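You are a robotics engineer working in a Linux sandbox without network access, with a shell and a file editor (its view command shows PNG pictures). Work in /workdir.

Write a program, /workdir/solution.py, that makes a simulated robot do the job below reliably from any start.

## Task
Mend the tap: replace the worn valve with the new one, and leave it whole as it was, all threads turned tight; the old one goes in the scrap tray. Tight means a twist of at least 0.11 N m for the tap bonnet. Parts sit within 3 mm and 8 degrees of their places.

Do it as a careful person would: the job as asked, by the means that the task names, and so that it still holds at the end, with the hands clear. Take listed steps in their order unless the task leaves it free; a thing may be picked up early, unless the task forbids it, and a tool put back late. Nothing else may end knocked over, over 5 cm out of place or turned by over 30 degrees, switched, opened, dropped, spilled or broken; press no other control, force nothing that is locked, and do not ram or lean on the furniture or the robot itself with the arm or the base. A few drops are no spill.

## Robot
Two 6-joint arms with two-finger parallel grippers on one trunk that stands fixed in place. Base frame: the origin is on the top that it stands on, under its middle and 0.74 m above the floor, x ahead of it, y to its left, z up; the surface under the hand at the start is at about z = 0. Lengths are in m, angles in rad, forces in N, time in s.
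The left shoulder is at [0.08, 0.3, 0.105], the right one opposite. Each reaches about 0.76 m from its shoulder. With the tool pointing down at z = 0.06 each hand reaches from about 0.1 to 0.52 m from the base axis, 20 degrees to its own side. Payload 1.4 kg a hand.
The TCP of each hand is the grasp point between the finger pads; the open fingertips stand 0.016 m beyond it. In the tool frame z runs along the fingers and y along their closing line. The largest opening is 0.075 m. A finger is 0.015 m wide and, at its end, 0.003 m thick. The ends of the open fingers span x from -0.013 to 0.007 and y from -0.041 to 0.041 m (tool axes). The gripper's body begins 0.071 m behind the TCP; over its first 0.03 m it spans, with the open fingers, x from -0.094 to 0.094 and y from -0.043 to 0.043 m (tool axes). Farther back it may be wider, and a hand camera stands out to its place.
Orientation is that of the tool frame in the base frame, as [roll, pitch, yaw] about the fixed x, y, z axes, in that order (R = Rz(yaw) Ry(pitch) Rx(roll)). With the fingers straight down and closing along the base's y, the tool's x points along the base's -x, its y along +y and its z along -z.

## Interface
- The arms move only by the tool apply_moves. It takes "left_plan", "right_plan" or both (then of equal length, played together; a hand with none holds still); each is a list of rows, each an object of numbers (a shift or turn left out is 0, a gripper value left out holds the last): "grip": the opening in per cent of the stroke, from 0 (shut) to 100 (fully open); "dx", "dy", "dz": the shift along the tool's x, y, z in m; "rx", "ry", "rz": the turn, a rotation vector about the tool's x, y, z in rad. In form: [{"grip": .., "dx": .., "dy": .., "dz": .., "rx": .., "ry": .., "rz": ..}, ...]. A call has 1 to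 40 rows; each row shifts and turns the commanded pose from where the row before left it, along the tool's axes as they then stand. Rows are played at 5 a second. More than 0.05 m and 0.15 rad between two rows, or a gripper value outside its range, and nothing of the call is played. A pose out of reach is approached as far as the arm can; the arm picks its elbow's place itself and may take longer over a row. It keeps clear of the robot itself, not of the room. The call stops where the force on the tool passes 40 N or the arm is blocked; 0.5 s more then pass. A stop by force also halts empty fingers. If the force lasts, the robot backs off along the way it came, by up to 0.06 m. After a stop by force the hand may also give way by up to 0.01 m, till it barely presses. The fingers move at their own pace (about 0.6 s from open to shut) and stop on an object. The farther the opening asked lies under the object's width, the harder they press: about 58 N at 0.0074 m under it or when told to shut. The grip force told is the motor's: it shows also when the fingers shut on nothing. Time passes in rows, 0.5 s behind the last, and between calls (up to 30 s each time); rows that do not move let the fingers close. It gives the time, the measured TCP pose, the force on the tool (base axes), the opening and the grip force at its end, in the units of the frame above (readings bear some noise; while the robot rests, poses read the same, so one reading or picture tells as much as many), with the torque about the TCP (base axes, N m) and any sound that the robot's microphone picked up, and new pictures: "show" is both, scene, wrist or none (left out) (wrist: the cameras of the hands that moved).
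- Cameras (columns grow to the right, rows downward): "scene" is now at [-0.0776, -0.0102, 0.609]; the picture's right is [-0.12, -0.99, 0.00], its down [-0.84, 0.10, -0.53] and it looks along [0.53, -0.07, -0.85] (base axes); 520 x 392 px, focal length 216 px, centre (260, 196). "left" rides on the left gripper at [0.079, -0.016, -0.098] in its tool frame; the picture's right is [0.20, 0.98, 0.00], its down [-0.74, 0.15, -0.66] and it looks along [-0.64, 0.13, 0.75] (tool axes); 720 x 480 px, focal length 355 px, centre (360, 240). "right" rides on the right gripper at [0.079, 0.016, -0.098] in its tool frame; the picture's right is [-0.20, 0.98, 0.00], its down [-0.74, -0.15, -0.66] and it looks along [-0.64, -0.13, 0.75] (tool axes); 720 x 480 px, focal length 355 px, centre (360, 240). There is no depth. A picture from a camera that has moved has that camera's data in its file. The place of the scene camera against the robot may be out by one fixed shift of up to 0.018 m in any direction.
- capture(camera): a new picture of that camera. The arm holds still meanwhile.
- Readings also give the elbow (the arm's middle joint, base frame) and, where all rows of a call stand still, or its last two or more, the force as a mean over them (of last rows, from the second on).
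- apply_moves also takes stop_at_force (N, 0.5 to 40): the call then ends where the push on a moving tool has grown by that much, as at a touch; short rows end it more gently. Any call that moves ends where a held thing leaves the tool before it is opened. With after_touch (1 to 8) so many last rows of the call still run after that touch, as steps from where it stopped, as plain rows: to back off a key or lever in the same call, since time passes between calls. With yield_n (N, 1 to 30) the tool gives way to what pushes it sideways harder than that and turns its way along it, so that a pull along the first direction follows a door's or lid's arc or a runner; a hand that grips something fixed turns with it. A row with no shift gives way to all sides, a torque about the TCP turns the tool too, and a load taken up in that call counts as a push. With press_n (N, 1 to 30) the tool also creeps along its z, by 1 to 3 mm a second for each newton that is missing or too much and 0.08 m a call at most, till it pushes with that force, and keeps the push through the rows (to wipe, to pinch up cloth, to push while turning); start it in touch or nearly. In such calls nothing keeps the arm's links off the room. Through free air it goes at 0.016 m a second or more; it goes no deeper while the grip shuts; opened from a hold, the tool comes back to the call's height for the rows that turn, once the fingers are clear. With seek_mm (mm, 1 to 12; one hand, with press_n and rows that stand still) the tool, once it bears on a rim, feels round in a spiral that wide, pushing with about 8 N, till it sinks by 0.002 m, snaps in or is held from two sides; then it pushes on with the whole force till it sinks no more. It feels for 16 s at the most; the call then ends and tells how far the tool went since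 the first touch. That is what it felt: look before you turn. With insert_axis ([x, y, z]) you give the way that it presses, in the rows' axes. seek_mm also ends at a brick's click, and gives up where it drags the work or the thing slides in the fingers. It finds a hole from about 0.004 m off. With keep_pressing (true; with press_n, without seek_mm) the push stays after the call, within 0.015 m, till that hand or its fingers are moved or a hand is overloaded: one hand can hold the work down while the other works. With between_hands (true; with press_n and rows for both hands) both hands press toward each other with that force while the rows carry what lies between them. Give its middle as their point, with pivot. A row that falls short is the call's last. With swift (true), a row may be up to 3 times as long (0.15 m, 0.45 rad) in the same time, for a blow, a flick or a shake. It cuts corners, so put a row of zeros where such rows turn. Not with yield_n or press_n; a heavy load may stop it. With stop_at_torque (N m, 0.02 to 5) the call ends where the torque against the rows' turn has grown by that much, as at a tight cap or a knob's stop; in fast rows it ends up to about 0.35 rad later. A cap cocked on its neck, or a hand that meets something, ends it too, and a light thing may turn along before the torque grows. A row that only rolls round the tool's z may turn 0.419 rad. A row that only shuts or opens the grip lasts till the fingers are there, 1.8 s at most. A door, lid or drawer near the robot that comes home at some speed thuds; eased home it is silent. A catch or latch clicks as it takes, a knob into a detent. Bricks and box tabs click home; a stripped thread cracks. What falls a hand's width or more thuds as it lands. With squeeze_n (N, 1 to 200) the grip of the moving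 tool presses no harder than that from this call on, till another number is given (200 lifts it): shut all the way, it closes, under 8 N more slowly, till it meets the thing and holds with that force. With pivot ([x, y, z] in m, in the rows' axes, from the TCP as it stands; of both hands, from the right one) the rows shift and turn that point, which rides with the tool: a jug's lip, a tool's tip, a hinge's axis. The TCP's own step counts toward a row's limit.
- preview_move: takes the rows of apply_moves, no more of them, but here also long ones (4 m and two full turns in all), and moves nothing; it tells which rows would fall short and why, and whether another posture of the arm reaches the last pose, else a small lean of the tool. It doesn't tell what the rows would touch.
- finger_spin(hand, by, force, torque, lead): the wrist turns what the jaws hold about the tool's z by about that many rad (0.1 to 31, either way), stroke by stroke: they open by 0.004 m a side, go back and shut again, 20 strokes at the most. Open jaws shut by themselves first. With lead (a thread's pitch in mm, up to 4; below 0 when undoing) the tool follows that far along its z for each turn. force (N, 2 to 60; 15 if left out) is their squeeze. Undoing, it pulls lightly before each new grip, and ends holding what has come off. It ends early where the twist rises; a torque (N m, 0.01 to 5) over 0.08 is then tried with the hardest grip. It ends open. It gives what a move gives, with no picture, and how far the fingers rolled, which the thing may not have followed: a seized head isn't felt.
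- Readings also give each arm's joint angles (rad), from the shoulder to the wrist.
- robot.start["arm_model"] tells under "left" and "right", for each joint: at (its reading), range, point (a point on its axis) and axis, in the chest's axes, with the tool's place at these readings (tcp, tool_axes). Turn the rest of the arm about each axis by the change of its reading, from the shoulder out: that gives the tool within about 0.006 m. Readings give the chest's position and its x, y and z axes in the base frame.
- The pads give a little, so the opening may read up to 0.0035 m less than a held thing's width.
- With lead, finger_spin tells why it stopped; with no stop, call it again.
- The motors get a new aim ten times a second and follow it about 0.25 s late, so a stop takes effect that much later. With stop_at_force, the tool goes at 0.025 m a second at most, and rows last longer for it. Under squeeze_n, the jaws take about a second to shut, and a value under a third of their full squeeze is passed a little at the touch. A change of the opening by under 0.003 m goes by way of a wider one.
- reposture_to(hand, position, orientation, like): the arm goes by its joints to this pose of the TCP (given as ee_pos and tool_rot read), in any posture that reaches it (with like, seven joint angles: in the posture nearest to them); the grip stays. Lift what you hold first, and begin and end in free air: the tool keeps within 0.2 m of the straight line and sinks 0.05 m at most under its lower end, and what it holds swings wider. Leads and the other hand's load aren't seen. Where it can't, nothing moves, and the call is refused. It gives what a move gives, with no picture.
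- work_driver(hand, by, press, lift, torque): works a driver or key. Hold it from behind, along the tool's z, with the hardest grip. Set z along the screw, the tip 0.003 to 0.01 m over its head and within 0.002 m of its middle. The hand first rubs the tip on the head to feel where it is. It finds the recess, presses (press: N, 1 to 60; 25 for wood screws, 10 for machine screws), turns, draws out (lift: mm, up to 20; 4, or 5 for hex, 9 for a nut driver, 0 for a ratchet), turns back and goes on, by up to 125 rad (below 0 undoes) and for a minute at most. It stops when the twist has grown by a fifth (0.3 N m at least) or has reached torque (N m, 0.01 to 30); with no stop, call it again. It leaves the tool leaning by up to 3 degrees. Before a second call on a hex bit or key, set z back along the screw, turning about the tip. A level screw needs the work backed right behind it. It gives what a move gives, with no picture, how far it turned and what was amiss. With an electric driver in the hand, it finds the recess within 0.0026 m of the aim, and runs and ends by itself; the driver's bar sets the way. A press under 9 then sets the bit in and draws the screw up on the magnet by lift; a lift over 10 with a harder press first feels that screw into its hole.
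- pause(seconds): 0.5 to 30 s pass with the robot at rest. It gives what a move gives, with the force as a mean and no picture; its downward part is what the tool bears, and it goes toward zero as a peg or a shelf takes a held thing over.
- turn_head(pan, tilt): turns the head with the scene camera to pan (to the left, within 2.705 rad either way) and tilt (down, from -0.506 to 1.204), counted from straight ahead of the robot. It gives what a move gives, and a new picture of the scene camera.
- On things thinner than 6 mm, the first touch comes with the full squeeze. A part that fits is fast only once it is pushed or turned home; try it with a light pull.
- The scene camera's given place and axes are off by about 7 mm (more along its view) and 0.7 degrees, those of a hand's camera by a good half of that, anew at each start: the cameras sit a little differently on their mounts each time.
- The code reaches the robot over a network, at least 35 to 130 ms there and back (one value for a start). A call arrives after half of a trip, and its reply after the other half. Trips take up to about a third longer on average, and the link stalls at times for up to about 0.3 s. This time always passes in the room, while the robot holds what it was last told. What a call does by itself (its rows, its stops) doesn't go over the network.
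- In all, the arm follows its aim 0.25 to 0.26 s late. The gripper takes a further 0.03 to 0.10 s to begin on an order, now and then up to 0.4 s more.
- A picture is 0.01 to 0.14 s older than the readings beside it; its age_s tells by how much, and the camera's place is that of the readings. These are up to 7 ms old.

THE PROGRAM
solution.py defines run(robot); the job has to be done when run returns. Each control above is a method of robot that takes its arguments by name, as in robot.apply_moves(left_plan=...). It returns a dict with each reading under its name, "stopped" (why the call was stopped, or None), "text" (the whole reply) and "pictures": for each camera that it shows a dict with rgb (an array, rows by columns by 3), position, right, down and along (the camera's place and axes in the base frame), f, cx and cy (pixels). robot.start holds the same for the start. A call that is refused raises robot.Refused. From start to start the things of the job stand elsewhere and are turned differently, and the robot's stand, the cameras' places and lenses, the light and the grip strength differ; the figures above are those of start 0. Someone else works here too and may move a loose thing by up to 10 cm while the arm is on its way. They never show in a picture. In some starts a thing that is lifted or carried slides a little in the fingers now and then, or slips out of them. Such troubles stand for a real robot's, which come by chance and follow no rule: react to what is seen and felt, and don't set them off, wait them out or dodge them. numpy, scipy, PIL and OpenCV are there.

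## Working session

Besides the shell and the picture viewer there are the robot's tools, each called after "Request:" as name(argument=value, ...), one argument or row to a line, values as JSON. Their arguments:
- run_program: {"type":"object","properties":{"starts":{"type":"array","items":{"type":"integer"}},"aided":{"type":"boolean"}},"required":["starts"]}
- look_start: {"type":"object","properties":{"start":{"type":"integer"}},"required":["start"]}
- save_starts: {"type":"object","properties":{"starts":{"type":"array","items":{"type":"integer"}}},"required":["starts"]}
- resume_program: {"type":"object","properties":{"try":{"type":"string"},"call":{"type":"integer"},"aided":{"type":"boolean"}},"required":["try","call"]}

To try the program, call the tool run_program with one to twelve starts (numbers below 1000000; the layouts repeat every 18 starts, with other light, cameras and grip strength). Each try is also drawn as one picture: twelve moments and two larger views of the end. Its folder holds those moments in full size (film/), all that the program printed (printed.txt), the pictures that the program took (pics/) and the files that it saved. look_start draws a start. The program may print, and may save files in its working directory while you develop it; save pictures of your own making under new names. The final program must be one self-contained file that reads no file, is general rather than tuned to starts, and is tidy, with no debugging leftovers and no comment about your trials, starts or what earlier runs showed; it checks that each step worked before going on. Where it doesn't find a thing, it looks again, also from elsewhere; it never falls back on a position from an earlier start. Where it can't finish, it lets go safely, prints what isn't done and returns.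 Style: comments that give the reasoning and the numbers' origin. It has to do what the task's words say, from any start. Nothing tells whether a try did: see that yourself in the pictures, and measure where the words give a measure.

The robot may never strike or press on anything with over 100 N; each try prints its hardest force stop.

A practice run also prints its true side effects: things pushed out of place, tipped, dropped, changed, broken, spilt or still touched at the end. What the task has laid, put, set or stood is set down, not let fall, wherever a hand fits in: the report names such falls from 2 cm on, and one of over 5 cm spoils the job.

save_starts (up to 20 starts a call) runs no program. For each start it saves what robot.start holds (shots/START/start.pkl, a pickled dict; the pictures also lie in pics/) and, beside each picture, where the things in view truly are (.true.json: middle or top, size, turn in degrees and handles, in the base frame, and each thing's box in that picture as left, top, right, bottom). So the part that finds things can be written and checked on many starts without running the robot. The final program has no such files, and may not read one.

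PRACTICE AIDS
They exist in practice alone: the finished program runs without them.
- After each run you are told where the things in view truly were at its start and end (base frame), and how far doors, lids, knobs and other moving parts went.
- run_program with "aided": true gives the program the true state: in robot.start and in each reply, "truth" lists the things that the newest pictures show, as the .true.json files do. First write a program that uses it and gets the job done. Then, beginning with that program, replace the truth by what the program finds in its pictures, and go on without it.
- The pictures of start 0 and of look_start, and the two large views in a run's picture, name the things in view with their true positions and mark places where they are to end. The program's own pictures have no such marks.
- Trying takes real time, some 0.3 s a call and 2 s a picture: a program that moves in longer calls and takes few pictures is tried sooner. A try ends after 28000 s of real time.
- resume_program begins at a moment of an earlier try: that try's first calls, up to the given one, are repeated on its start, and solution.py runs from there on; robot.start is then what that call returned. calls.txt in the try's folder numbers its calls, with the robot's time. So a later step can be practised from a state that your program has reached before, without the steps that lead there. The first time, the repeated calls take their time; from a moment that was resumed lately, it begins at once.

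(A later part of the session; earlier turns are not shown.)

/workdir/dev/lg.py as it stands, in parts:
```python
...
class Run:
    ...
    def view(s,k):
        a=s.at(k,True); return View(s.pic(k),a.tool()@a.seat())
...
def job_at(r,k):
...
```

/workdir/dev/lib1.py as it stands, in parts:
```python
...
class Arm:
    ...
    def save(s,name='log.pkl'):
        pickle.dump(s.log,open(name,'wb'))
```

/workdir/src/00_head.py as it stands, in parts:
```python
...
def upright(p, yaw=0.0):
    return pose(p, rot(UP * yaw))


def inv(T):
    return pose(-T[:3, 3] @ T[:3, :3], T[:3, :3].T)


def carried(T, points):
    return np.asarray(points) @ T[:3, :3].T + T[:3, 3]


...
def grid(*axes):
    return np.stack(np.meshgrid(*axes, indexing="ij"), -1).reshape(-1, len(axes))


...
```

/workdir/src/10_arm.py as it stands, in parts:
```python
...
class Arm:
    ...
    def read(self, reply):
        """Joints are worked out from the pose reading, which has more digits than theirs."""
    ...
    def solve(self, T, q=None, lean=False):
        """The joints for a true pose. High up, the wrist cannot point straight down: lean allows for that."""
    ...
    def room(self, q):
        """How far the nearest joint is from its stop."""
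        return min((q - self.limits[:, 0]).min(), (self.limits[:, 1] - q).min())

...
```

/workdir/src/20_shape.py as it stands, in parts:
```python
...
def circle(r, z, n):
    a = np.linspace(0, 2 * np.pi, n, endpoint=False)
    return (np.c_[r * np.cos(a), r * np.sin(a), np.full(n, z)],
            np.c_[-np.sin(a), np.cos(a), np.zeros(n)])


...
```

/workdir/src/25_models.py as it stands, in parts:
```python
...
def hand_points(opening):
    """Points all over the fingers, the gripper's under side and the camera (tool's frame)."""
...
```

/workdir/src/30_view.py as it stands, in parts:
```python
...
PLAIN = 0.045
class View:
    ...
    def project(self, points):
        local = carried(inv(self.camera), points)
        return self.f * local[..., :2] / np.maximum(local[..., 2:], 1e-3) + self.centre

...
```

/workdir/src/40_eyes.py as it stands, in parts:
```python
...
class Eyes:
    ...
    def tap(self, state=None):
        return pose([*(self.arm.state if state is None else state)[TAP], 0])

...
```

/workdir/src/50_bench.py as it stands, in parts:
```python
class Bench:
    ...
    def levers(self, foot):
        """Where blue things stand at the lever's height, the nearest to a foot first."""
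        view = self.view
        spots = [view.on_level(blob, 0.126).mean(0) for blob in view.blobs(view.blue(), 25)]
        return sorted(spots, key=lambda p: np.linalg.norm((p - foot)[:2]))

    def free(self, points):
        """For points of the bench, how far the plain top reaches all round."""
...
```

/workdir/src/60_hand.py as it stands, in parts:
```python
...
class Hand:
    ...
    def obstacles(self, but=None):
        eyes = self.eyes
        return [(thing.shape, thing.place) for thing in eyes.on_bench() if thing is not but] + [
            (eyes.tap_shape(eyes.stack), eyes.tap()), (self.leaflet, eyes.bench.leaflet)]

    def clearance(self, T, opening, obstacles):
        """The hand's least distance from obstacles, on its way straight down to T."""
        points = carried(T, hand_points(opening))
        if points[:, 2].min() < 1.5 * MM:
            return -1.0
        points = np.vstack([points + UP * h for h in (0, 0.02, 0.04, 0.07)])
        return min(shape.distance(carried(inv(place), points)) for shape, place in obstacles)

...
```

```bash
cd /workdir; cat src/20_shape.py src/25_models.py src/30_view.py
```

```text
# ---------------------------------------------------------------- shapes and their edges

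def circle(r, z, n):
    a = np.linspace(0, 2 * np.pi, n, endpoint=False)
    return (np.c_[r * np.cos(a), r * np.sin(a), np.full(n, z)],
            np.c_[-np.sin(a), np.cos(a), np.zeros(n)])


class Shape:
    """Sample points on a rigid thing's edges, and the convex pieces that hide them.

    Sizes go in as millimetres. They were measured once, by fitting these
    same edges to pictures from many sides.
    """

    def __init__(self):
        self.points, self.tangents = np.empty((0, 3)), np.empty((0, 3))
        self.double = np.empty(0, bool)
        self.outlines, self.solids, self.corners = [], [], []

    def edge(self, points, tangents, double=False):
        """double: a chamfer or wire, which shows as a thin line rather than as a step."""
        self.points = np.vstack([self.points, points * MM])
        self.tangents = np.vstack([self.tangents, tangents])
        self.double = np.r_[self.double, np.full(len(points), double)]

    def line(self, a, b, n, double=False):
        a, b = np.array(a, float), np.array(b, float)
        along = (np.arange(n)[:, None] + 0.5) / n
        self.edge(a + (b - a) * along, np.tile((b - a) / np.linalg.norm(b - a), (n, 1)), double)

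    def ring(self, r, z, n, frame=np.eye(4), double=False):
        points, tangents = circle(r, z, n)
        self.edge(carried(frame, points), tangents @ frame[:3, :3].T, double)

    def solid(self, corners):
        corners = np.array(corners, float) * MM
        planes = ConvexHull(corners).equations
        self.solids.append(planes[np.unique(planes.round(5), axis=0, return_index=True)[1]])
        self.corners.append(corners)

    def box(self, xs, ys, zs):
        self.solid([[x, y, z] for x in xs for y in ys for z in zs])

    def rod(self, r, z0, z1, n=0, frame=np.eye(4), top=None):
        """A cylinder, or a cone with that top radius; n samples on each flank."""
        self.solid(carried(frame, np.vstack([circle(r, z0, 20)[0], circle(top or r, z1, 20)[0]])))
        if n:
            self.outlines.append((r, z0 + (z1 - z0) * (np.arange(n) + 0.5) / n, frame))

    def add(self, other, height):
        """Take in another shape, standing at a height (m) on this one's axis."""
        self.edge((other.points + UP * height) / MM, other.tangents, other.double)
        self.outlines += [(r, z + height / MM, frame) for r, z, frame in other.outlines]
        for corners in other.corners:
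            self.solid((corners + UP * height) / MM)

    def hides(self, points, eye):
        """Which points lie behind a solid, by over 0.3 mm, as seen from the eye."""
        hidden = np.zeros(len(points), bool)
        for planes in self.solids:
            height = points @ planes[:, :3].T + planes[:, 3] + 0.3 * MM
            slope = (eye - points) @ planes[:, :3].T
            cut = -height / np.where(slope == 0, 1e-12, slope)
            hidden |= np.where(slope < 0, cut, 0).max(1) < np.where(slope >= 0, cut, 1).min(1)
        return hidden

    def distance(self, points):
        """A lower bound on how far the nearest of the points is from the solids."""
        return min((points @ planes[:, :3].T + planes[:, 3]).max(1).min() for planes in self.solids)

    def seen(self, eye):
        """The edges in sight of an eye, all in the thing's own frame."""
        points, tangents, double = [self.points], [self.tangents], [self.double]
        for r, heights, frame in self.outlines:
            x, y, _ = carried(inv(frame), eye / MM)
            for a in np.arctan2(y, x) + np.array([-1, 1]) * np.arccos(min(r / np.hypot(x, y), 1)):
                flank = np.array([r * np.cos(a), r * np.sin(a), 0]) + np.outer(heights, UP)
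                points.append(carried(frame, flank) * MM)
                tangents.append(np.tile(frame[:3, 2], (len(heights), 1)))
                double.append(np.zeros(len(heights), bool))
        points, tangents, double = np.vstack(points), np.vstack(tangents), np.concatenate(double)
        keep = ~self.hides(points, eye)
        return points[keep], tangents[keep], double[keep]


RIM = 95.5 * MM  # the top of the tap's open neck


def finger_shape(width):
    """Both fingers at an opening, in the tool's frame. Corners: x, thickness, z."""
    corners = np.array([[3.6, 0.3, 16.9], [5.1, 2.6, 16.3], [5.3, 7.4, -11.4], [5.0, 25.7, -54.9],
                        [-8.1, -0.5, 13.8], [-49.5, 2.0, -32.8],
                        [5.3, 0.7, -11.4], [5.0, 2.5, -54.9], [-30.5, 1.0, -11.4],
                        [-24.0, 7.4, -11.4], [-6.5, 2.6, 13.8], [-49.5, 18.0, -44.0]])
    shape = Shape()
    for side in (-1, 1):
        c = (corners + [0, width / MM / 2, 0]) * [1, side, 1]
        for a, b, n in ((0, 1, 2), (1, 2, 10), (2, 3, 16), (0, 4, 4), (4, 5, 16)):
            inset = (c[b] - c[a]) * (0.3 if n == 2 else 0.1)
            shape.line(c[a] + inset, c[b] - inset, n)
        shape.solid(c[[0, 1, 2, 4, 6, 8, 9, 10]])
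        shape.solid(c[[2, 3, 5, 6, 7, 8, 9, 11]])
    return shape


def stand_shape(bare):
    """The tap's body on its bracket, about the point of the bench under its axis."""
    shape = Shape()
    x0, x1, y = -12.3, 58.9, 44.7
    plate = [(x0, -y, 3), (x0, y, 3), (x1, y, 3), (x1, -y, 3)]
    for a, b in zip(plate, plate[1:] + plate[:1]):
        shape.line(a, b, 24, double=True)
    for x in (-3.7, 33.4):
        for y in (-36, 36):
            shape.ring(3.6, 4.8, 10, pose([x, y, 0]))
    front, back, y, top = 44.0, 47.0, 34.5, 87.8
    shape.box((front, back), (-y, y), (0, top))
    for x in (front, back):
        shape.line((x, -y, top), (x, y, top), 24, double=True)
    for side in (-y, y):
        shape.line((front, side, 6), (front, side, top), 16, double=True)
    inlet = pose([0, 0, 68.3], np.array([[0, 0, 1.0], [1, 0, 0], [0, 1, 0]]))
    shape.rod(8.9, 16, 39.3, 8, inlet)
    shape.rod(16.8, 39.3, front, frame=inlet)
    shape.rod(15.5, back, back + 8, frame=inlet)
    shape.ring(16.8, 39.3, 30, inlet)
    shape.ring(16.8, front - 0.5, 30, inlet)
    shape.rod(15.9, 65, 84, 6)
    shape.ring(15.9, 65, 40)
    shape.rod(6.7, 37, 65)
    shape.ring(6.7, 37, 16)
    if bare:
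        shape.rod(13.2, 84, RIM / MM)
        shape.ring(11.2, RIM / MM, 40)
    return shape


def valve_shape():
    shape = Shape()
    shape.rod(10.5, 1.5, 15, 6)
    shape.rod(10.4, 1.5, 0, top=9.2)
    shape.rod(4.45, 15, 45, 10)
    for r, z, n in ((10.5, 1.5, 32), (10.5, 15, 32), (4.45, 15, 12), (4.45, 45, 16), (3.0, 47, 10)):
        shape.ring(r, z, n)
    return shape


def spring_shape():
    shape = Shape()
    shape.rod(6.35, 0.8, 21.0, 8)
    shape.ring(6.35, 0.5, 24)
    shape.ring(6.35, 21.3, 24)
    return shape


def bonnet_shape():
    shape = Shape()
    shape.rod(17.9, 0, 21.4, 8)
    shape.rod(17.7, 21.4, 26, top=11)
    shape.rod(10.75, 26, 40.6, 5)
    for r, z, n in ((18.0, 0, 40), (18.4, 21.3, 40), (10.75, 40.6, 30), (9.8, 41.8, 30)):
        shape.ring(r, z, n)
    return shape


def lever_shape():
    """The hub, with the blade toward -x."""
    shape = Shape()
    shape.rod(14.3, 0, 15.4, 6)
    shape.ring(14.3, 0, 40)
    shape.ring(14.3, 15.4, 40)
    blade = [(-13, 7.2), (-36, 10.2), (-40.5, 7)]
    shape.solid([[x, side * y, z] for x, y in blade for side in (-1, 1) for z in (11.1, 16.4)])
    for z in (11.1, 16.4):
        shape.line((-40.5, -5, z), (-40.5, 5, z), 4)
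        for side in (-1, 1):
            shape.line((-15, side * 7.55, z), (-35, side * 10.1, z), 8)
    return shape


def tray_shape():
    shape = Shape()
    for side in (-1, 1):
        shape.box((side * 39.5, side * 42.5), (-55, 55), (0, 25))
        shape.box((-42.5, 42.5), (side * 52, side * 55), (0, 25))
    return shape


def leaflet_shape():
    """An A3 sheet that leans back from its foot, made wider since its ends are not looked for."""
    shape = Shape()
    shape.solid([[x, y, z] for x, z in ((0, 0), (130, 265), (200, 0)) for y in (-400, 400)])
    return shape


def hand_points(opening):
    """Points all over the fingers, the gripper's under side and the camera (tool's frame)."""
    half, points = opening / MM / 2, []
    for z in np.linspace(-45, 16, 8):
        back = np.interp(z, [-45, -33, 14], [-60, -50, -8])
        thick = np.interp(z, [-55, -11, 16], [26, 7.5, 2.6])
        points.append(grid(np.linspace(back, 5, 5), [-half - thick, -half, half, half + thick], [z]))
    xs = np.linspace(-94, 10, 9)
    points.append(grid(xs, np.linspace(-1, 1, 9) * (half + 26), [-45]))
    points.append(grid(xs, [-46, 46], [-62, -80, -100]))
    points.append(grid(np.linspace(68, 96, 3), np.linspace(2, 30, 3), [-87]))
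    return np.vstack(points) * MM



# ---------------------------------------------------------------- pictures

# Scratches and soft shadows stay under this slope of log brightness per pixel; outlines exceed it.
PLAIN = 0.045


class View:
    """One picture, its camera's pose, and the known things that may hide others."""

    def __init__(self, picture, camera):
        self.rgb = np.asarray(picture["rgb"])[..., :3].astype(np.float32)
        self.f, self.camera = picture["f"], camera
        self.centre = np.array([picture["cx"], picture["cy"]]) - 0.5  # pixel centres count from 0
        # Logarithms make an edge's strength independent of light and colour cast.
        self.log = np.log(cv2.GaussianBlur(self.rgb, (0, 0), 0.6) + 20)
        self.tint = self.log[..., 0] - self.log[..., 2]
        self.screens = {}

    def project(self, points):
        local = carried(inv(self.camera), points)
        return self.f * local[..., :2] / np.maximum(local[..., 2:], 1e-3) + self.centre

    def rays(self, pixels):
        flat = (np.asarray(pixels, float) - self.centre) / self.f
        return np.concatenate([flat, np.ones_like(flat[..., :1])], -1) @ self.camera[:3, :3].T

    def on_level(self, pixels, z):
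        """Where the rays through pixels come down to a height."""
        rays, eye = self.rays(pixels), self.camera[:3, 3]
        return eye + rays * (z - eye[2]) / np.minimum(rays[..., 2:], -1e-3)

    def within(self, pixels, margin=4):
        size = np.array(self.rgb.shape[1::-1])
        return ((pixels > margin) & (pixels < size - margin)).all(-1)

    def sample(self, image, points, outside=0.0):
        """An image of this picture's size, read where points show in it."""
        pixels = self.project(points)
        inside = self.within(pixels, 1)
        columns, rows = np.round(pixels * inside[:, None]).astype(int).T
        return np.where(inside, image[rows, columns], outside)

    def gradients(self):
        return [cv2.Sobel(self.log, cv2.CV_32F, *axis) / 8 for axis in ((1, 0), (0, 1))]

    @cached_property
    def slope(self):
        gx, gy = self.gradients()
        return np.sqrt((gx * gx + gy * gy).mean(2))

    def edges(self, shape, T):
        """A shape's edges in sight: points, pixels, normals in the picture, double or not."""
        eye = self.camera[:3, 3]
        points, tangents, double = shape.seen(carried(inv(T), eye))
        points, tangents = carried(T, points), tangents @ T[:3, :3].T
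        pixels = self.project(points)
        along = self.project(points + 1e-4 * tangents) - pixels
        along /= np.linalg.norm(along, axis=1)[:, None] + 1e-12
        keep = self.within(pixels)
        # A screen's own edge would be taken for the shape's within about 1 mm of it.
        sideways = np.cross(tangents, points - eye)
        sideways *= MM / (np.linalg.norm(sideways, axis=1)[:, None] + 1e-12)
        for screen, place in self.screens.values():
            for side in (-1, 1) if screen is not shape else ():
                local = carried(inv(place), (points + side * sideways)[keep])
                keep[keep] = ~screen.hides(local, carried(inv(place), eye))
        return points[keep], pixels[keep], np.c_[-along[:, 1], along[:, 0]][keep], double[keep]

    def profiles(self, pixels, normals, reach):
        """The picture across each edge point, in half pixels, averaged over 5 px along it."""
        across = np.arange(-reach - 0.5, reach + 0.6, 0.5)
        along = np.arange(-2, 3)[:, None] * normals[:, None, None, ::-1] * [1, -1]
        spots = pixels[:, None, None] + across[:, None, None] * normals[:, None, None] + along
        spots = spots.reshape(len(pixels), -1, 2).astype(np.float32)
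        values = cv2.remap(self.log, spots, None, cv2.INTER_LINEAR, borderMode=cv2.BORDER_REPLICATE)
        return across[1:-1], values.reshape(len(pixels), -1, 5, 3).mean(2)

    def nearest_steps(self, pixels, normals, double, blur):
        """For each edge point the offset of the likeliest step, and a weight for its clearness."""
        across, values = self.profiles(pixels, normals, int(2.5 * blur + 2))
        step = np.sqrt(((values[:, 2:] - values[:, :-2]) ** 2).mean(2))
        step[double] = np.sqrt(gaussian_filter1d(step[double] ** 2, 2.0, axis=1))
        inner = step[:, 1:-1]
        peak = (inner >= step[:, :-2]) & (inner > step[:, 2:])
        merit = peak * inner / (inner + 0.05) * np.exp(-0.5 * (across[1:-1] / blur) ** 2)
        i, k = np.arange(len(step)), merit.argmax(1) + 1
        a, b, c = step[i, k - 1], step[i, k], step[i, k + 1]
        offset = across[k] + np.clip(0.25 * (a - c) / np.minimum(a - 2 * b + c, -1e-9), -0.25, 0.25)
        return offset, (merit.max(1) > 0) * b ** 2 / (b ** 2 + 0.03 ** 2)

    def fit(self, shape, T, prior, first=None, blurs=(3.0, 2.0, 1.2, 0.8, 0.8)):
        """Nudge a shape from T until its edges lie on the picture's.

        Gives the nudge of T, its covariance, and the share of edge points
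        that found a clear step within 0.8 px.
        """
        d = np.zeros(6) if first is None else first
        cov, share, stiffness = prior, 0.0, np.linalg.inv(prior)
        for blur in blurs:
            now = nudged(T, d)
            points, pixels, normals, double = self.edges(shape, now)
            if len(points) < 12:
                return d, prior, 0.0
            offset, clear = self.nearest_steps(pixels, normals, double, blur)
            J = np.array([((self.project(carried(nudged(now, e) @ inv(now), points)) - pixels)
                           * normals).sum(1) for e in 1e-5 * np.eye(6)]).T / 1e-5
            change = np.zeros(6)
            for _ in range(4):
                miss = offset - J @ change
                weight = clear / (1 + (2 * miss / blur) ** 2) / blur ** 2
                cov = np.linalg.inv(J.T @ (weight[:, None] * J) + stiffness)
                change = cov @ (J.T @ (weight * offset) - stiffness @ d)
            d = gap(T, nudged(now, change))
            share = (clear * (np.abs(offset - J @ change) < 0.8)).mean()
        return d, cov, share

    @cached_property
    def edge_maps(self):
        """For eight directions, how much each pixel looks like an edge with that normal."""
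        gx, gy = self.gradients()
        xx, xy, yy = (gx * gx).mean(2), (gx * gy).mean(2), (gy * gy).mean(2)
        maps = []
        for a in np.arange(8) * np.pi / 8:
            c, s = np.float32(np.cos(a)), np.float32(np.sin(a))
            across = np.sqrt(np.maximum(c * c * xx + 2 * c * s * xy + s * s * yy, 0))
            along = np.sqrt(np.maximum(xx + yy - across ** 2, 0))
            maps.append(cv2.GaussianBlur((across / (across + along + 0.02)) ** 2, (0, 0), 1.0))
        return maps

    def slide(self, shape, T, reach):
        """The mean edge likeness for each shift of the shape's picture, up to reach px."""
        _, pixels, normals, _ = self.edges(shape, T)
        kinds = np.round(np.arctan2(normals[:, 1], normals[:, 0]) * 8 / np.pi).astype(int) % 8
        size = 2 * reach + 1
        score = np.zeros((size, size), np.float32)
        for (x, y), kind in zip(pixels, kinds):
            score += cv2.getRectSubPix(self.edge_maps[kind], (size, size), (x, y))
        return score / max(len(pixels), 12)

    def search(self, shape, T, nudges, reach):
        """The best of these nudges, each also slid across the picture: a start for fit."""
        best = (-1.0, None)
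        for d in nudges:
            now = nudged(T, d)
            score = self.slide(shape, now, reach)
            if score.max() > best[0]:
                y, x = np.array(np.unravel_index(score.argmax(), score.shape)) - reach
                swung = self.camera @ pose(R=rot([-y / self.f, x / self.f, 0])) @ inv(self.camera)
                best = (score.max(), gap(T, swung @ now))
        return best[1]

    def painted(self, things, margin):
        """A mask of (shape, pose) pairs, grown by so many pixels."""
        mask = np.zeros(self.rgb.shape[:2], np.uint8)
        for shape, place in things:
            for corners in shape.corners:
                corners = carried(place, corners)
                if carried(inv(self.camera), corners)[:, 2].min() > 0.01:
                    outline = cv2.convexHull(self.project(corners).round().astype(np.int32))
                    cv2.fillConvexPoly(mask, outline, 1)
        return cv2.dilate(mask, np.ones((2 * margin + 1,) * 2, np.uint8)) > 0

    def covered(self, margin, but=None):
        return self.painted([screen for screen in self.screens.values() if screen[0] is not but], margin)

    def in_sight(self, shape, T):
        """The share of a shape's edges that neither the screens nor the picture's border hide."""
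        facing = shape.seen(carried(inv(T), self.camera[:3, 3]))[0]
        return len(self.edges(shape, T)[0]) / max(len(facing), 1)

    def plain(self, mask):
        """The share of a mask that shows bare bench: smooth, and lighter than the black robot."""
        return ((self.slope < PLAIN) & (self.rgb.max(2) > 45))[mask].mean() if mask.any() else 0.0

    def alone(self, shape, T):
        """How plain the picture is all round a shape."""
        band = self.painted([(shape, T)], 10) & ~self.painted([(shape, T)], 4)
        return self.plain(band & ~self.covered(4, shape))

    def usual(self, image, points, but):
        """The median of an image over those points that no other screen hides."""
        keep = self.within(self.project(points))
        for screen, place in self.screens.values():
            if screen is not but:
                keep &= ~screen.hides(carried(inv(place), points), carried(inv(place), self.camera[:3, 3]))
        return np.median(self.sample(image, points[keep])) if keep.any() else np.nan

    def blobs(self, mask, least):
        """The pixels of each patch of a mask, the largest first."""
        count, labels, stats, _ = cv2.connectedComponentsWithStats(mask.astype(np.uint8))
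        order = [k for k in 1 + np.argsort(-stats[1:, 4]) if stats[k, 4] >= least]
        return [np.argwhere(labels == k)[:, ::-1] for k in order]

    def blue(self):
        r, g, b = np.moveaxis(self.log, 2, 0)
        return (b - r > 0.4) & (b - g > 0.15)

    def red(self):
        r, g, b = np.moveaxis(self.log, 2, 0)
        return (r - g > 0.45) & (r - b > 0.45) & (g - b < 0.25)
```

```bash
cd /workdir; cat src/40_eyes.py; cat dev/lg.py dev/ed.py dev/show.sh dev/mk.sh; dev/show.sh 017_start4 | tail -30
```

```text
# ---------------------------------------------------------------- knowing where things are

CLEAR = 0.4  # a part counts as seen where this share of its edge points finds a step
SURE = 0.6   # no look-alike gets this share
STRIPES = 0.055  # the slope across the spring's coils is 0.07 or more
GREY, BROWN, BLUE = (-0.3, 0.35), (0.4, 3), (-3, -0.35)  # ranges of log(red / blue)


class Thing:
    def __init__(self, name, shape):
        self.name, self.shape = name, shape
        self.place = None  # its pose, while it is known to be on the bench
        self.last = None   # where it was when it went missing


class Part(Thing):
    """A part of the tap. Lengths go in as mm.

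    seat: its foot's height in the whole tap. entry: the height at which its
    foot, coming down, first meets what it fits. slack: how far off the axis it
    still goes in. width: across the pads. hold: the TCP's height over its foot,
    which keeps the fingertips 2 mm or more off the bench and the tap's rim.
    rise: how far over its seat it can come to rest.
    """

    def __init__(self, name, shape, seat, entry, slack, width, hold, rise=0, tint=GREY, coiled=False, headings=1):
        super().__init__(name, shape)
        self.seat, self.entry, self.slack, self.width, self.hold = np.array([seat, entry, slack, width, hold]) * MM
        self.rise, self.tint, self.coiled = rise * MM, tint, coiled
        self.opening = max(self.width + 16 * MM, 36 * MM)
        self.middle = UP * np.vstack(shape.corners)[:, 2].max() / 2
        self.rests = [upright([0, 0, 0], 2 * np.pi * k / headings) for k in range(headings)]
        self.level = self.seat  # its foot's height, while it is on the tap
        self.cov = None         # of its place
        self.gripped = None     # its pose in the tool's frame when the fingers shut
        self.in_hand = None     # the same as last seen

    def looks_right(self, view, T):
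        """Does the picture have the part's colour there, and the spring's stripes?"""
        points = np.vstack([(c + c.mean(0)) / 2 for c in self.shape.corners])
        if self.coiled:
            x, y, z = carried(inv(T), view.camera[:3, 3])
            facing = np.array([rot(UP * a) @ [x, y, 0] for a in (-0.25, 0, 0.25)]) / np.hypot(x, y)
            points = (6 * facing + np.arange(3, 20)[:, None, None] * UP).reshape(-1, 3) * MM
            if np.hypot(x, y) < 0.3 * abs(z) or view.usual(view.slope, carried(T, points), self.shape) < STRIPES:
                return False
        return self.tint[0] < view.usual(view.tint, carried(T, points), self.shape) < self.tint[1]


class Eyes:
    """The hand's camera, kept true by the fingers and the tap that it sees."""

    def __init__(self, arm, bench, stack, loose, tray):
        self.arm, self.bench, self.tray = arm, bench, tray
        self.stack, self.parts, self.held = stack, stack + loose, None
        self.untouched = len(stack)  # so many parts still sit as they were found
        self.shapes = {}

    def on_bench(self):
        return [thing for thing in self.parts + [self.tray] if thing.place is not None]

    def unstack(self, part):
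        self.stack.remove(part)
        self.untouched = min(self.untouched, len(self.stack))

    def tap(self, state=None):
        return pose([*(self.arm.state if state is None else state)[TAP], 0])

    def tap_shape(self, parts):
        key = tuple(part.name for part in parts)
        if key not in self.shapes:
            covered = "bonnet" in key
            self.shapes[key] = shape = stand_shape(bare=not covered)
            for part in parts[2 if covered else 0:]:
                shape.add(part.shape, part.seat)
        return self.shapes[key]

    def snap(self):
        picture = self.arm.robot.capture(camera="right")["pictures"]["right"]
        return self.aimed(View(picture, None))

    def aimed(self, view):
        """Set a view's camera and screens from what is known now."""
        arm = self.arm
        view.camera = arm.tool() @ arm.seat()
        view.screens = {thing.name: (thing.shape, thing.place) for thing in self.on_bench()}
        view.screens["fingers"] = (finger_shape(arm.width), arm.tool())
        view.screens["tap"] = (self.tap_shape(self.stack[:self.untouched]), self.tap())
        for part in self.stack[self.untouched:]:
            view.screens[part.name] = (part.shape, raised(self.tap(), part.level))
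        if self.held:
            view.screens[self.held.name] = (self.held.shape, arm.tool() @ self.held.in_hand)
        return view

    def calibrate(self, view, shape, place, noise, nudges=None, reach=0):
        """Fit a shape whose pose is place(state); learn from it if the fit is a clear one."""
        arm = self.arm
        T, G = place(arm.state), []
        for e in 1e-5 * np.eye(17):
            state = arm.state + e
            seen_as = view.camera @ inv(arm.tool(state) @ arm.seat(state)) @ place(state)
            G.append(gap(T, seen_as) / 1e-5)
        G = np.array(G).T
        prior = G @ arm.cov @ G.T + noise
        first = None if nudges is None else view.search(shape, T, nudges, reach)
        d, after, share = view.fit(shape, T, prior, first)
        # A wrong fit finds steps under a third of its points at most. 30 lies
        # beyond the 99.99 % point of chi-square with six degrees of freedom.
        good = share > 0.4 and d @ np.linalg.solve(prior, d) < 30
        if good:
            arm.learn(G, d, prior, after)
            self.aimed(view)
        return good

    def see_fingers(self, view, search=False):
        steps = np.arange(-9, 10, 3) * MM
        nudges = [np.r_[d, 0, 0, 0] for d in grid(steps, steps, steps)] if search else None
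        shape = view.screens["fingers"][0]
        view.screens = {}
        good = self.calibrate(view, shape, self.arm.tool, spread(0.15, 0.15, 0.001), nudges, 3)
        self.aimed(view)
        return good

    def see_tap(self, view, reach=0):
        shape, nudges = view.screens["tap"][0], None
        if reach:
            tilts, high = np.radians([-4, -2, 0, 2, 4]), pose(UP * 0.12)
            nudges = [gap(self.tap(), nudged(self.tap() @ high, np.r_[0, 0, d, 0]) @ inv(high))
                      for d in grid(np.array([-8, 0, 8]) * MM, tilts, tilts)]
        elif len(view.edges(shape, self.tap())[0]) < 100:
            return False
        # What the arm's model leaves unexplained from one picture to the next.
        return self.calibrate(view, shape, self.tap, spread(0.35, 0.35, 0.002, 0.002), nudges, reach)

    def look(self):
        view = self.snap()
        self.arm.cov[SHIFT, SHIFT] += np.eye(3) * (0.15 * MM) ** 2
        self.see_tap(view)
        if self.held:
            self.see_held(view)
        return view

    def match(self, view, part, T, prior, reach=0, nudges=np.zeros((1, 6))):
        """Fit a part near T. Gives its pose, covariance and share; the share is 0 for a wrong look."""
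        first = view.search(part.shape, T, nudges, reach) if reach else None
        # A part's size in the picture tells little of its distance: blur and
        # the spring's coils change it. So the fit is free along the line of sight.
        ray = np.r_[carried(T, part.middle) - view.camera[:3, 3], 0, 0, 0]
        loose = prior + np.outer(ray, ray) * (0.04 if part.coiled else 0.01) ** 2
        d, after, share = view.fit(part.shape, T, loose, first)
        share *= part.looks_right(view, nudged(T, d))
        K = prior @ np.linalg.inv(loose)
        return nudged(T, K @ d), prior - K @ (loose - after) @ K.T, share

    def see(self, view, part, reach=0):
        """Is a loose part where it is thought to be? If so, its place gets more exact."""
        T, cov, share = self.match(view, part, part.place, part.cov + spread(0.4, 0.15, 0.003), reach)
        if share > CLEAR:
            part.place, part.cov = T, cov
        return share > CLEAR

    def see_held(self, view):
        """Measure the held part in the fingers. It can slide along the pads and turn between them."""
        part, tool = self.held, self.arm.tool()
        T, (x, y, z) = tool @ part.gripped, tool[:3, :3].T
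        ways = np.array([np.r_[x, 0, 0, 0], np.r_[z, 0, 0, 0], np.r_[np.cross(y, (T - tool)[:3, 3]), y]])
        play = spread(0.3, 0.3, 0.01, 0.02)
        snug, slid = (ways.T @ np.diag(np.square(sizes)) @ ways + play
                      for sizes in ([1.5 * MM, MM, 0.03], [2 * MM, 5 * MM, 0.15]))
        seen, _, share = self.match(view, part, T, snug, 6)
        d = gap(T, seen)
        if share > CLEAR and d @ np.linalg.solve(snug, d) < 16:
            part.in_hand = inv(tool) @ seen
            return True
        nudges = grid([0], np.arange(-4, 13, 4) * MM, np.arange(-0.3, 0.31, 0.1)) @ ways
        seen, _, share = self.match(view, part, T, slid, 12, nudges)
        if share > CLEAR:
            part.in_hand = part.gripped = inv(tool) @ seen
        return share > CLEAR

    def see_on_tap(self, view, part):
        """The height of a part's foot if it stands on the tap's axis, else None."""
        fits = [self.match(view, part, raised(self.tap(), level), spread(0.5, 1.0, 0.02, 0.1))
                for level in part.seat + np.arange(0, part.rise + MM, 2 * MM)]
        T, _, share = max(fits, key=lambda fit: fit[2])
        # Of the spring, little outline shows over the rim; its stripes are enough.
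        if share > (0.2 if part.coiled else CLEAR):
            return np.clip(T[2, 3], part.seat, part.seat + part.rise)
        return None

    def find(self, view, thing, least=SURE):
        """Look all over a picture for the tray or a loose part; gives the share of a find, else 0."""
        if thing is self.tray:
            return float(self.find_tray(view))
        part, guesses = thing, []
        view.screens.pop(part.name, None)
        for spot in self.busy_spots(view, part):
            for rest in part.rests:
                T = pose(spot * [1, 1, 0] - carried(rest, part.middle) * [1, 1, 0]) @ rest
                middle, score = carried(T, part.middle), view.slide(part.shape, T, 24)
                shift = np.array(np.unravel_index(score.argmax(), score.shape))[::-1] - 24
                moved = view.on_level(view.project(middle) + shift, middle[2])
                guesses.append((score.max(), pose(moved - middle) @ T))
        guesses.sort(key=lambda guess: -guess[0])
        guesses = [T for _, T in guesses[:40] if view.in_sight(part.shape, T) > 0.7]
        fits = [self.match(view, part, T, spread(4, 1.2, 0.01, 0.15)) for T in guesses[:10]]
        # Bits of larger things can pass for a part, but have no bare bench round them.
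        for T, cov, share in sorted(fits, key=lambda fit: -fit[2]):
            if share > least and view.alone(part.shape, T) > 0.75:
                part.place, part.cov = T, cov + spread(2, 0.5, 0.01)
                return share
        return 0.0

    def busy_spots(self, view, part):
        """Points of the bench, 40 px apart, near which something unknown of the part's colour shows."""
        tinted = (view.tint > part.tint[0]) & (view.tint < part.tint[1])
        strange = (view.slope > 0.02) & tinted & ~view.covered(5)
        busy = cv2.boxFilter(strange.astype(np.float32), -1, (41, 41), normalize=False)
        anchors = grid(np.arange(20, busy.shape[1], 40), np.arange(20, busy.shape[0], 40))
        spots = view.on_level(anchors[busy[anchors[:, 1], anchors[:, 0]] > 30], part.middle[2])
        near = np.linalg.norm(spots - view.camera[:3, 3], axis=1) < 0.42
        return spots[near & self.bench.on_top(spots)]

    def find_tray(self, view):
        """The tray's place from a red patch of its size that the picture's border does not cut."""
        for blob in view.blobs(view.red(), 200):
            outline = view.on_level(cv2.convexHull(blob)[:, 0], 12 * MM)[:, :2] / MM
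            middle, (a, b), angle = cv2.minAreaRect(outline.astype(np.float32))
            if view.within(blob, 1).all() and 70 < min(a, b) < 115 and 95 < max(a, b) < 145:
                self.tray.place = upright([*np.array(middle) * MM, 0], np.radians(angle + 90 * (a > b)))
                return True
        return False

    def see_tray(self, view):
        """Is the tray's floor red where it is thought to be, as far as it is in sight?"""
        floor = carried(self.tray.place, grid(np.arange(-24, 25, 8), np.arange(-32, 33, 8), [4]) * MM)
        in_sight = view.sample(view.covered(3, self.tray.shape), floor, 1) == 0
        return in_sight.sum() > 8 and view.sample(view.red(), floor[in_sight]).mean() > 0.85

    def see_room(self, view, spot):
        """Is the bench bare within 25 mm of a spot, as far as it is in sight?"""
        disc = Shape()
        disc.rod(25, 0, 1)
        return view.plain(view.painted([(disc, pose(spot))], 0) & ~view.covered(5)) > 0.95


import sys,glob,pickle,time,json,os
sys.path.insert(0,'/workdir/dev')
exec(''.join(open(f).read() for f in sorted(glob.glob('/workdir/src/*.py'))))
import vz
np.set_printoptions(precision=1, suppress=True, linewidth=220)
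class R: pass
class Run:
    def __init__(s,name):
        s.dir=glob.glob(f'/workdir/runs/{name}*')[0]; d=pickle.load(open(s.dir+'/log.pkl','rb')); s.start,s.log,s.chk=d['start'],[None]+d['log'],d['chk']
        r=R(); r.start=s.start; s.arm=Arm(r)
    def at(s,k,after=False):
        "arm as at reply k (state before that reply was used)"
        name,kw,o,info=s.log[k]; a=s.arm
        if 'q' in info: a.q=info['q'].copy(); a.state=info['state'].copy(); a.width=info['width']; a.aim=info['aim']
        if after and k+1<len(s.log): a.state=s.log[k+1][3]['state'].copy()
        if 'right_ee_pos' in o: a.read(o)
        return a
    def pic(s,k,cam='right'):
        p=dict(s.log[k][2]['pictures'][cam]); p['rgb']=cv2.imdecode(np.frombuffer(p['rgb'],np.uint8),-1); return p
    def view(s,k):
        a=s.at(k,True); return View(s.pic(k),a.tool()@a.seat())
    def truth(s,k): return {t['name']:t for t in s.log[k][2].get('truth') or []}
    def pics(s): return [k for k in range(1,len(s.log)) if 'right' in s.log[k][2]['pictures']]
SH={'lever':lever_shape,'bonnet':bonnet_shape,'spring':spring_shape,'new valve':valve_shape,'worn valve':valve_shape}
def crop(v,shape,T,s=4,half=60,draw=True,label='',gain=1.3,extra=None):
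    c=v.project(carried(T,np.vstack(shape.corners))); c=(c.min(0)+c.max(0))/2
    x,y=np.clip(c.round().astype(int),half,[720-half,480-half]); box=(x-half,y-half,x+half,y+half)
    im=vz.zoom(v.rgb,box,s,gain,grid=0)
    if draw: vz.dots(im,box,s,v.edges(shape,T)[1],(255,0,0),1.3)
    if extra is not None: vz.dots(im,box,s,v.project(extra),(0,255,0),1.3)
    cv2.putText(im,label,(5,15),0,.5,(255,255,0)); return im
def job_at(r,k):
    "a Job with the knowledge it had when picture k came"
    class RB:
        start=r.start
        def turn_head(s,**kw): return {'pictures':{'scene':r.pic(1,'scene')}}
    if not hasattr(r,'job'): r.job=Job(RB())
    j=r.job; a=r.at(k); i=r.log[k][3]; cov=j.arm.cov
    j.arm.q,j.arm.state,j.arm.width=a.q.copy(),a.state.copy(),a.width
    by={t.name:t for t in j.eyes.parts+[j.tray]}
    for t in by.values(): t.place=i['places'].get(t.name)
    j.eyes.stack[:]=[by[n] for n in i['parts']]
    j.eyes.untouched=min(len(l[3]['parts']) for l in r.log[1:k+1] if 'parts' in l[3])
    j.eyes.held=i['held'] and by[i['held'][0]]
    if j.eyes.held: j.eyes.held.in_hand=j.eyes.held.gripped=i['held'][1]
    return j,j.eyes.aimed(View(r.pic(k),None))
def sub(f,a,b):
    f='/workdir/'+f; s=open(f).read(); assert s.count(a)==1,(f,a,s.count(a)); open(f,'w').write(s.replace(a,b))
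def between(f,a,b,new):
    f='/workdir/'+f; s=open(f).read(); i=s.index(a); j=s.index(b,i) if b else len(s); open(f,'w').write(s[:i]+new+s[j:])
HEAD,ARM,SHAPE,MOD,VIEW,EYES,BENCH,HAND,JOB=['src/'+n+'.py' for n in '00_head 10_arm 20_shape 25_models 30_view 40_eyes 50_bench 60_hand 70_job'.split()]
#!/bin/bash
# show.sh run [from to]
f=$(ls -d /workdir/runs/$1*| head -1)/log.txt
grep -v "cal tap 1\|cal fing 1" $f | awk -F'[][]' -v a=${2:-0} -v b=${3:-9999} '$2>=a && $2<=b' | cut -c1-${W:-170}
#!/bin/bash
cd /workdir; cat src/*.py dev/tail.py "$@" > solution.py; python3 -c "import solution" && echo ok
[13] persist lever t=27
[13] take_off lever t=27
[19]    trim 2 [-0.6  0.3 -1. ] [-5.8  5.9 -1.6]
[20]    close lever 0.028 [-2.   0.  17.7]
[21]   ! apply_moves persist>remove>take_off>move>follow>play | None | heard: pop
[23]    held 1 0.77 [-2.1 -0.  17.6] [13.2 -0.7]
[23] park lever t=40
[23] TROUBLE there is no room to set the lever down
[23] free_hand lever t=40
[23] park lever t=40
[23] TROUBLE there is no room to set the lever down
[23] free_hand lever t=40
[23] park lever t=40
[23] TROUBLE there is no room to set the lever down
[23] free_hand lever t=40
[23] park lever t=40
[23] TROUBLE there is no room to set the lever down
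[23] free_hand lever t=40
[23] park lever t=40
[23] TROUBLE there is no room to set the lever down
[23] free_hand lever t=40
[23] park lever t=40
[23] TROUBLE there is no room to set the lever down
[23] free_hand lever t=40
[23] park lever t=40
[23] TROUBLE there is no room to set the lever down
[23] free_hand lever t=40
[23] park lever t=40
[23] TROUBLE there is no room to set the lever down
[23] cpu 32 pics 9
```

```bash
cd /workdir; cat > dev/t1.py <<'E'
exec(open('/workdir/dev/lg.py').read())
r=Run('017_start4')
j,v=job_at(r,23)
b=j.bench
print('leaflet',b.leaflet[:3,3]*1000,np.degrees(np.arctan2(b.leaflet[1,0],b.leaflet[0,0])))
print('levers',np.array(b.levers(j.arm.points[0]))*1000,'tap',j.eyes.tap()[:3,3]*1000)
for n,t in r.start['truth'].items() if isinstance(r.start.get('truth'),dict) else [(t['name'],t) for t in r.start.get('truth') or []]: print(n,t)
spots = grid(np.arange(0.1, 0.4, 0.01), np.arange(-0.33, 0.05, 0.01), [0.0])
fr=b.free(spots); print(fr.max(), (fr>.03).sum())
im=b.view.rgb.astype(np.uint8).copy()
m=(b.view.slope<PLAIN)
im2=(m[...,None]*im).astype(np.uint8)
for p,f in zip(b.view.project(spots),fr):
    if f>.03: cv2.circle(im2,tuple(p.round().astype(int)),1,(0,255,0),-1)
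al=carried(b.leaflet,np.c_[np.zeros(60), np.linspace(-0.15, 0.15, 60), np.zeros(60)])
for p in b.view.project(al): cv2.circle(im2,tuple(p.round().astype(int)),1,(255,0,0),-1)
from PIL import Image
Image.fromarray(np.hstack([im,im2])).resize((1560,588)).save('/tmp/a.png')
E
python3 dev/t1.py | cut -c1-250
```

```text
leaflet [ 474. -130.    0.] -19.5
levers [[ 200.8 -170.1  126. ]
 [ 377.  -199.6  126. ]
 [  72.5 -784.8  126. ]
 [ 515.1  -81.6  126. ]
 [ 161.2  240.2  126. ]] tap [ 198.2 -164.5    0. ]
new valve {'name': 'new valve', 'centre': [0.329, 0.025, 0.024], 'size': [0.021, 0.021, 0.047], 'yaw': 118.0, 'tilt': 0, 'foot_top_z': [0.0, 0.047]}
tap bonnet {'name': 'tap bonnet', 'centre': [0.196, -0.16, 0.104], 'size': [0.037, 0.037, 0.042], 'yaw': -90.0, 'tilt': 0, 'foot_top_z': [0.084, 0.125]}
tap lever {'name': 'tap lever', 'centre': [0.183, -0.16, 0.12], 'size': [0.029, 0.054, 0.017], 'yaw': -90.0, 'tilt': 0, 'foot_top_z': [0.111, 0.128]}
tap scrap {'name': 'tap scrap', 'top': [0.297, -0.262, 0.004], 'size': [0.079, 0.104], 'yaw': 146.0}
cover plate {'name': 'cover plate', 'centre': [0.436, 0.36, 0.015], 'size': [0.212, 0.052, 0.005], 'yaw': -90.0, 'tilt': 0, 'foot_top_z': [0.012, 0.017]}
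pulley frame {'name': 'pulley frame', 'centre': [0.326, 0.36, 0.038], 'size': [0.212, 0.052, 0.066], 'yaw': -90.0, 'tilt': 0, 'foot_top_z': [0.005, 0.071]}
scrap tray {'name': 'scrap tray', 'centre': [0.297, -0.262, 0.013], 'size': [0.085, 0.11, 0.025], 'yaw': 146.0, 'tilt': 0, 'foot_top_z': [0.0, 0.025]}
cable guard {'name': 'cable guard', 'centre': [0.386, 0.16, 0.02], 'size': [0.016, 0.015, 0.039], 'yaw': -90.0, 'tilt': 0, 'foot_top_z': [0.0, 0.039]}
pulley wheel {'name': 'pulley wheel', 'centre': [0.296, 0.16, 0.01], 'size': [0.058, 0.057, 0.02], 'yaw': -90.0, 'tilt': 0, 'foot_top_z': [0.0, 0.02]}
rubber bumper {'name': 'rubber bumper', 'centre': [0.211, 0.325, 0.009], 'size': [0.022, 0.022, 0.018], 'yaw': -90.0, 'tilt': 0, 'foot_top_z': [0.0, 0.018]}
star knob {'name': 'star knob', 'centre': [0.211, 0.255, 0.009], 'size': [0.033, 0.031, 0.018], 'yaw': -90.0, 'tilt': 0, 'foot_top_z': [0.0, 0.018]}
pulley leaflet {'name': 'pulley leaflet', 'centre': [0.615, 0.36, 0.133], 'size': [0.42, 0.193, 0.265], 'yaw': -90.0, 'tilt': 0, 'foot_top_z': [0.0, 0.265]}
tap leaflet {'name': 'tap leaflet', 'centre': [0.557, -0.125, 0.133], 'size': [0.42, 0.193, 0.265], 'yaw': -110.0, 'tilt': 0, 'foot_top_z': [0.0, 0.265]}
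short spacer {'name': 'short spacer', 'centre': [0.206, 0.185, 0.005], 'size': [0.022, 0.021, 0.01], 'yaw': -90.0, 'tilt': 0, 'foot_top_z': [0.0, 0.01]}
brass bush {'name': 'brass bush', 'centre': [0.206, 0.12, 0.014], 'size': [0.025, 0.024, 0.028], 'yaw': -90.0, 'tilt': 0, 'foot_top_z': [0.0, 0.028]}
pulley wheel {'name': 'pulley wheel', 'centre': [0.296, 0.56, 0.01], 'size': [0.058, 0.057, 0.02], 'yaw': -90.0, 'tilt': 0, 'foot_top_z': [0.0, 0.02]}
0.10672559 539
```

View /tmp/a.png

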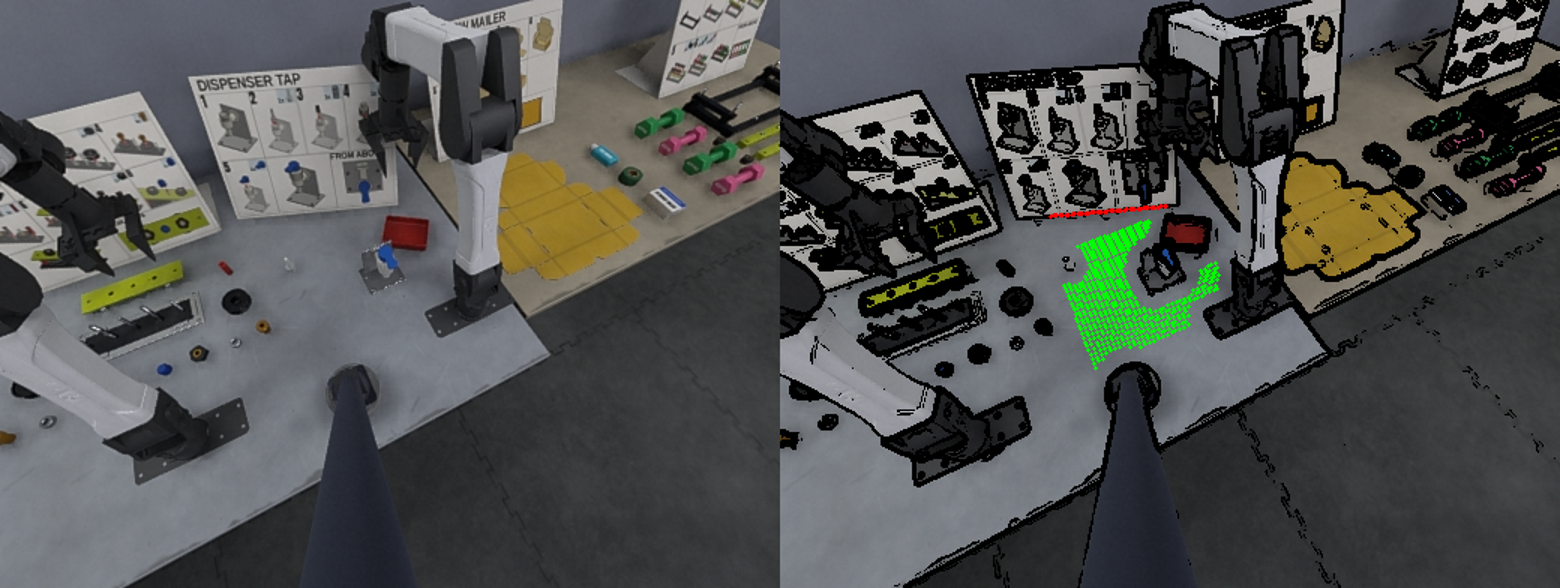

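```bash
cd /workdir; cat > dev/t1.py <<'E'
exec(open('/workdir/dev/lg.py').read())
r=Run('017_start4')
j,v=job_at(r,23)
part=j.lever; arm=j.arm; hand=j.hand
print(part.in_hand*1000, r.log[24:26] and [l[0] for l in r.log[24:26]], len(r.log))
for spot in ([.25,-.05,0],[.3,-.1,0]):
  spot=np.array(spot)
  for yaw in np.arange(0,6.28,.6):
    T=upright(spot,yaw)@inv(part.in_hand)
    print(yaw, T[2,3]*1000, carried(T,hand_points(part.opening))[:,2].min()*1000, hand.clearance(T,part.opening,hand.obstacles())*1000, arm.room(arm.solve(T)))
E
python3 dev/t1.py | cut -c1-250; grep -n "TROUBLE\|twist\|cal .* 0 \|on_tap\| ! " runs/017_start{3,6,7}*/log.txt | cut -c1-200
```

```text
[[-1000.      1.7     4.8    -2. ]
 [    1.6  1000.     -7.8     0. ]
 [   -4.8    -7.7 -1000.     17.7]
 [    0.      0.      0.   1000. ]] [] 24
0.0 17.714750264511796 1.4854453737180862 -1000.0 0.5373967986515155
0.6 17.714750264511796 1.4854453737180862 -1000.0 0.5203656953533544
1.2 17.714750264511796 1.4854453737180862 -1000.0 0.5255294371855896
1.7999999999999998 17.714750264511796 1.4854453737180862 -1000.0 0.5512589305703576
2.4 17.714750264511792 1.4854453737180862 -1000.0 0.58535612750028
3.0 17.714750264511796 1.4854453737180862 -1000.0 0.07263064254298834
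3.5999999999999996 17.714750264511796 1.4854453737180862 -1000.0 -0.5866787258699997
4.2 17.714750264511796 1.4854453737180862 -1000.0 -0.8885198856429533
4.8 17.714750264511796 1.4854453737180862 -1000.0 -0.21275170118959785
5.3999999999999995 17.714750264511796 1.4854453737180862 -1000.0 0.41776298735212025
6.0 17.714750264511796 1.4854453737180862 -1000.0 0.5507244191071157
0.0 17.714750264511796 1.4854453737180862 -1000.0 0.5311354286275352
0.6 17.714750264511796 1.4854453737180862 -1000.0 0.5217825418571929
1.2 17.714750264511796 1.4854453737180862 -1000.0 0.5352102872898528
1.7999999999999998 17.714750264511796 1.4854453737180862 -1000.0 0.5654519783911242
2.4 17.714750264511792 1.4854453737180862 -1000.0 0.4654711428015237
3.0 17.714750264511796 1.4854453737180862 -1000.0 -0.1628321518926077
3.5999999999999996 17.714750264511796 1.4854453737180862 -1000.0 -0.837357647373592
4.2 17.714750264511796 1.4854453737180862 -1000.0 -0.6369985412963564
4.8 17.714750264511796 1.4854453737180862 -1000.0 0.02460658126408699
5.3999999999999995 17.714750264511796 1.4854453737180862 -1000.0 0.5721589302693482
6.0 17.714750264511796 1.4854453737180862 -1000.0 0.5421717206463649
runs/017_start3/log.txt:23:[19]   ! apply_moves persist>remove>take_off>move>follow>play | None | heard: pop
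runs/017_start3/log.txt:113:[149] see_on_tap new valve t=240
runs/017_start3/log.txt:115:[151]    on_tap new valve 0.0
runs/017_start3/log.txt:132:[177] see_on_tap spring t=274
runs/017_start3/log.txt:134:[179]    on_tap spring 0.0
runs/017_start3/log.txt:162:[286]    twist 0.39
runs/017_start3/log.txt:163:[288] see_on_tap bonnet t=424
runs/017_start3/log.txt:165:[290]    on_tap bonnet 2.6
runs/017_start3/log.txt:185:[313]   ! apply_moves persist>install>snap_on>lead_in>lower>move>follow>play | None | heard: snap
runs/017_start3/log.txt:188:[316] see_on_tap lever t=452
runs/017_start3/log.txt:190:[318]    on_tap lever 0.7
runs/017_start6/log.txt:22:[19]   ! apply_moves persist>remove>take_off>move>follow>play | None | heard: pop
runs/017_start6/log.txt:112:[157] see_on_tap new valve t=250
runs/017_start6/log.txt:114:[159]    on_tap new valve 0.0
runs/017_start6/log.txt:132:[190] see_on_tap spring t=283
runs/017_start6/log.txt:134:[192]    on_tap spring None
runs/017_start6/log.txt:136:[194]    on_tap spring 0.0
runs/017_start6/log.txt:167:[294]    twist 0.41
runs/017_start6/log.txt:168:[296] see_on_tap bonnet t=432
runs/017_start6/log.txt:170:[298]    on_tap bonnet 2.8
runs/017_start6/log.txt:177:[304] TROUBLE the lever was not where it had been
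runs/017_start6/log.txt:194:[332]   ! apply_moves persist>install>snap_on>lead_in>lower>move>follow>play | None | heard: snap
runs/017_start6/log.txt:197:[335] see_on_tap lever t=472
runs/017_start6/log.txt:199:[337]    on_tap lever 0.0
runs/017_start7/log.txt:22:[19]   ! apply_moves persist>remove>take_off>move>follow>play | None | heard: pop
runs/017_start7/log.txt:114:[164] see_on_tap new valve t=262
runs/017_start7/log.txt:116:[166]    on_tap new valve 0.0
runs/017_start7/log.txt:137:[198] see_on_tap spring t=298
runs/017_start7/log.txt:139:[200]    on_tap spring 0.0
runs/017_start7/log.txt:171:[313]    twist 0.38
runs/017_start7/log.txt:172:[315] see_on_tap bonnet t=465
runs/017_start7/log.txt:174:[317]    on_tap bonnet 2.8
runs/017_start7/log.txt:185:[325] TROUBLE the lever was not where it had been
runs/017_start7/log.txt:202:[354]   ! apply_moves persist>install>snap_on>lead_in>lower>move>follow>play | None | heard: snap
runs/017_start7/log.txt:205:[357] see_on_tap lever t=512
runs/017_start7/log.txt:207:[359]    on_tap lever 0.1
```

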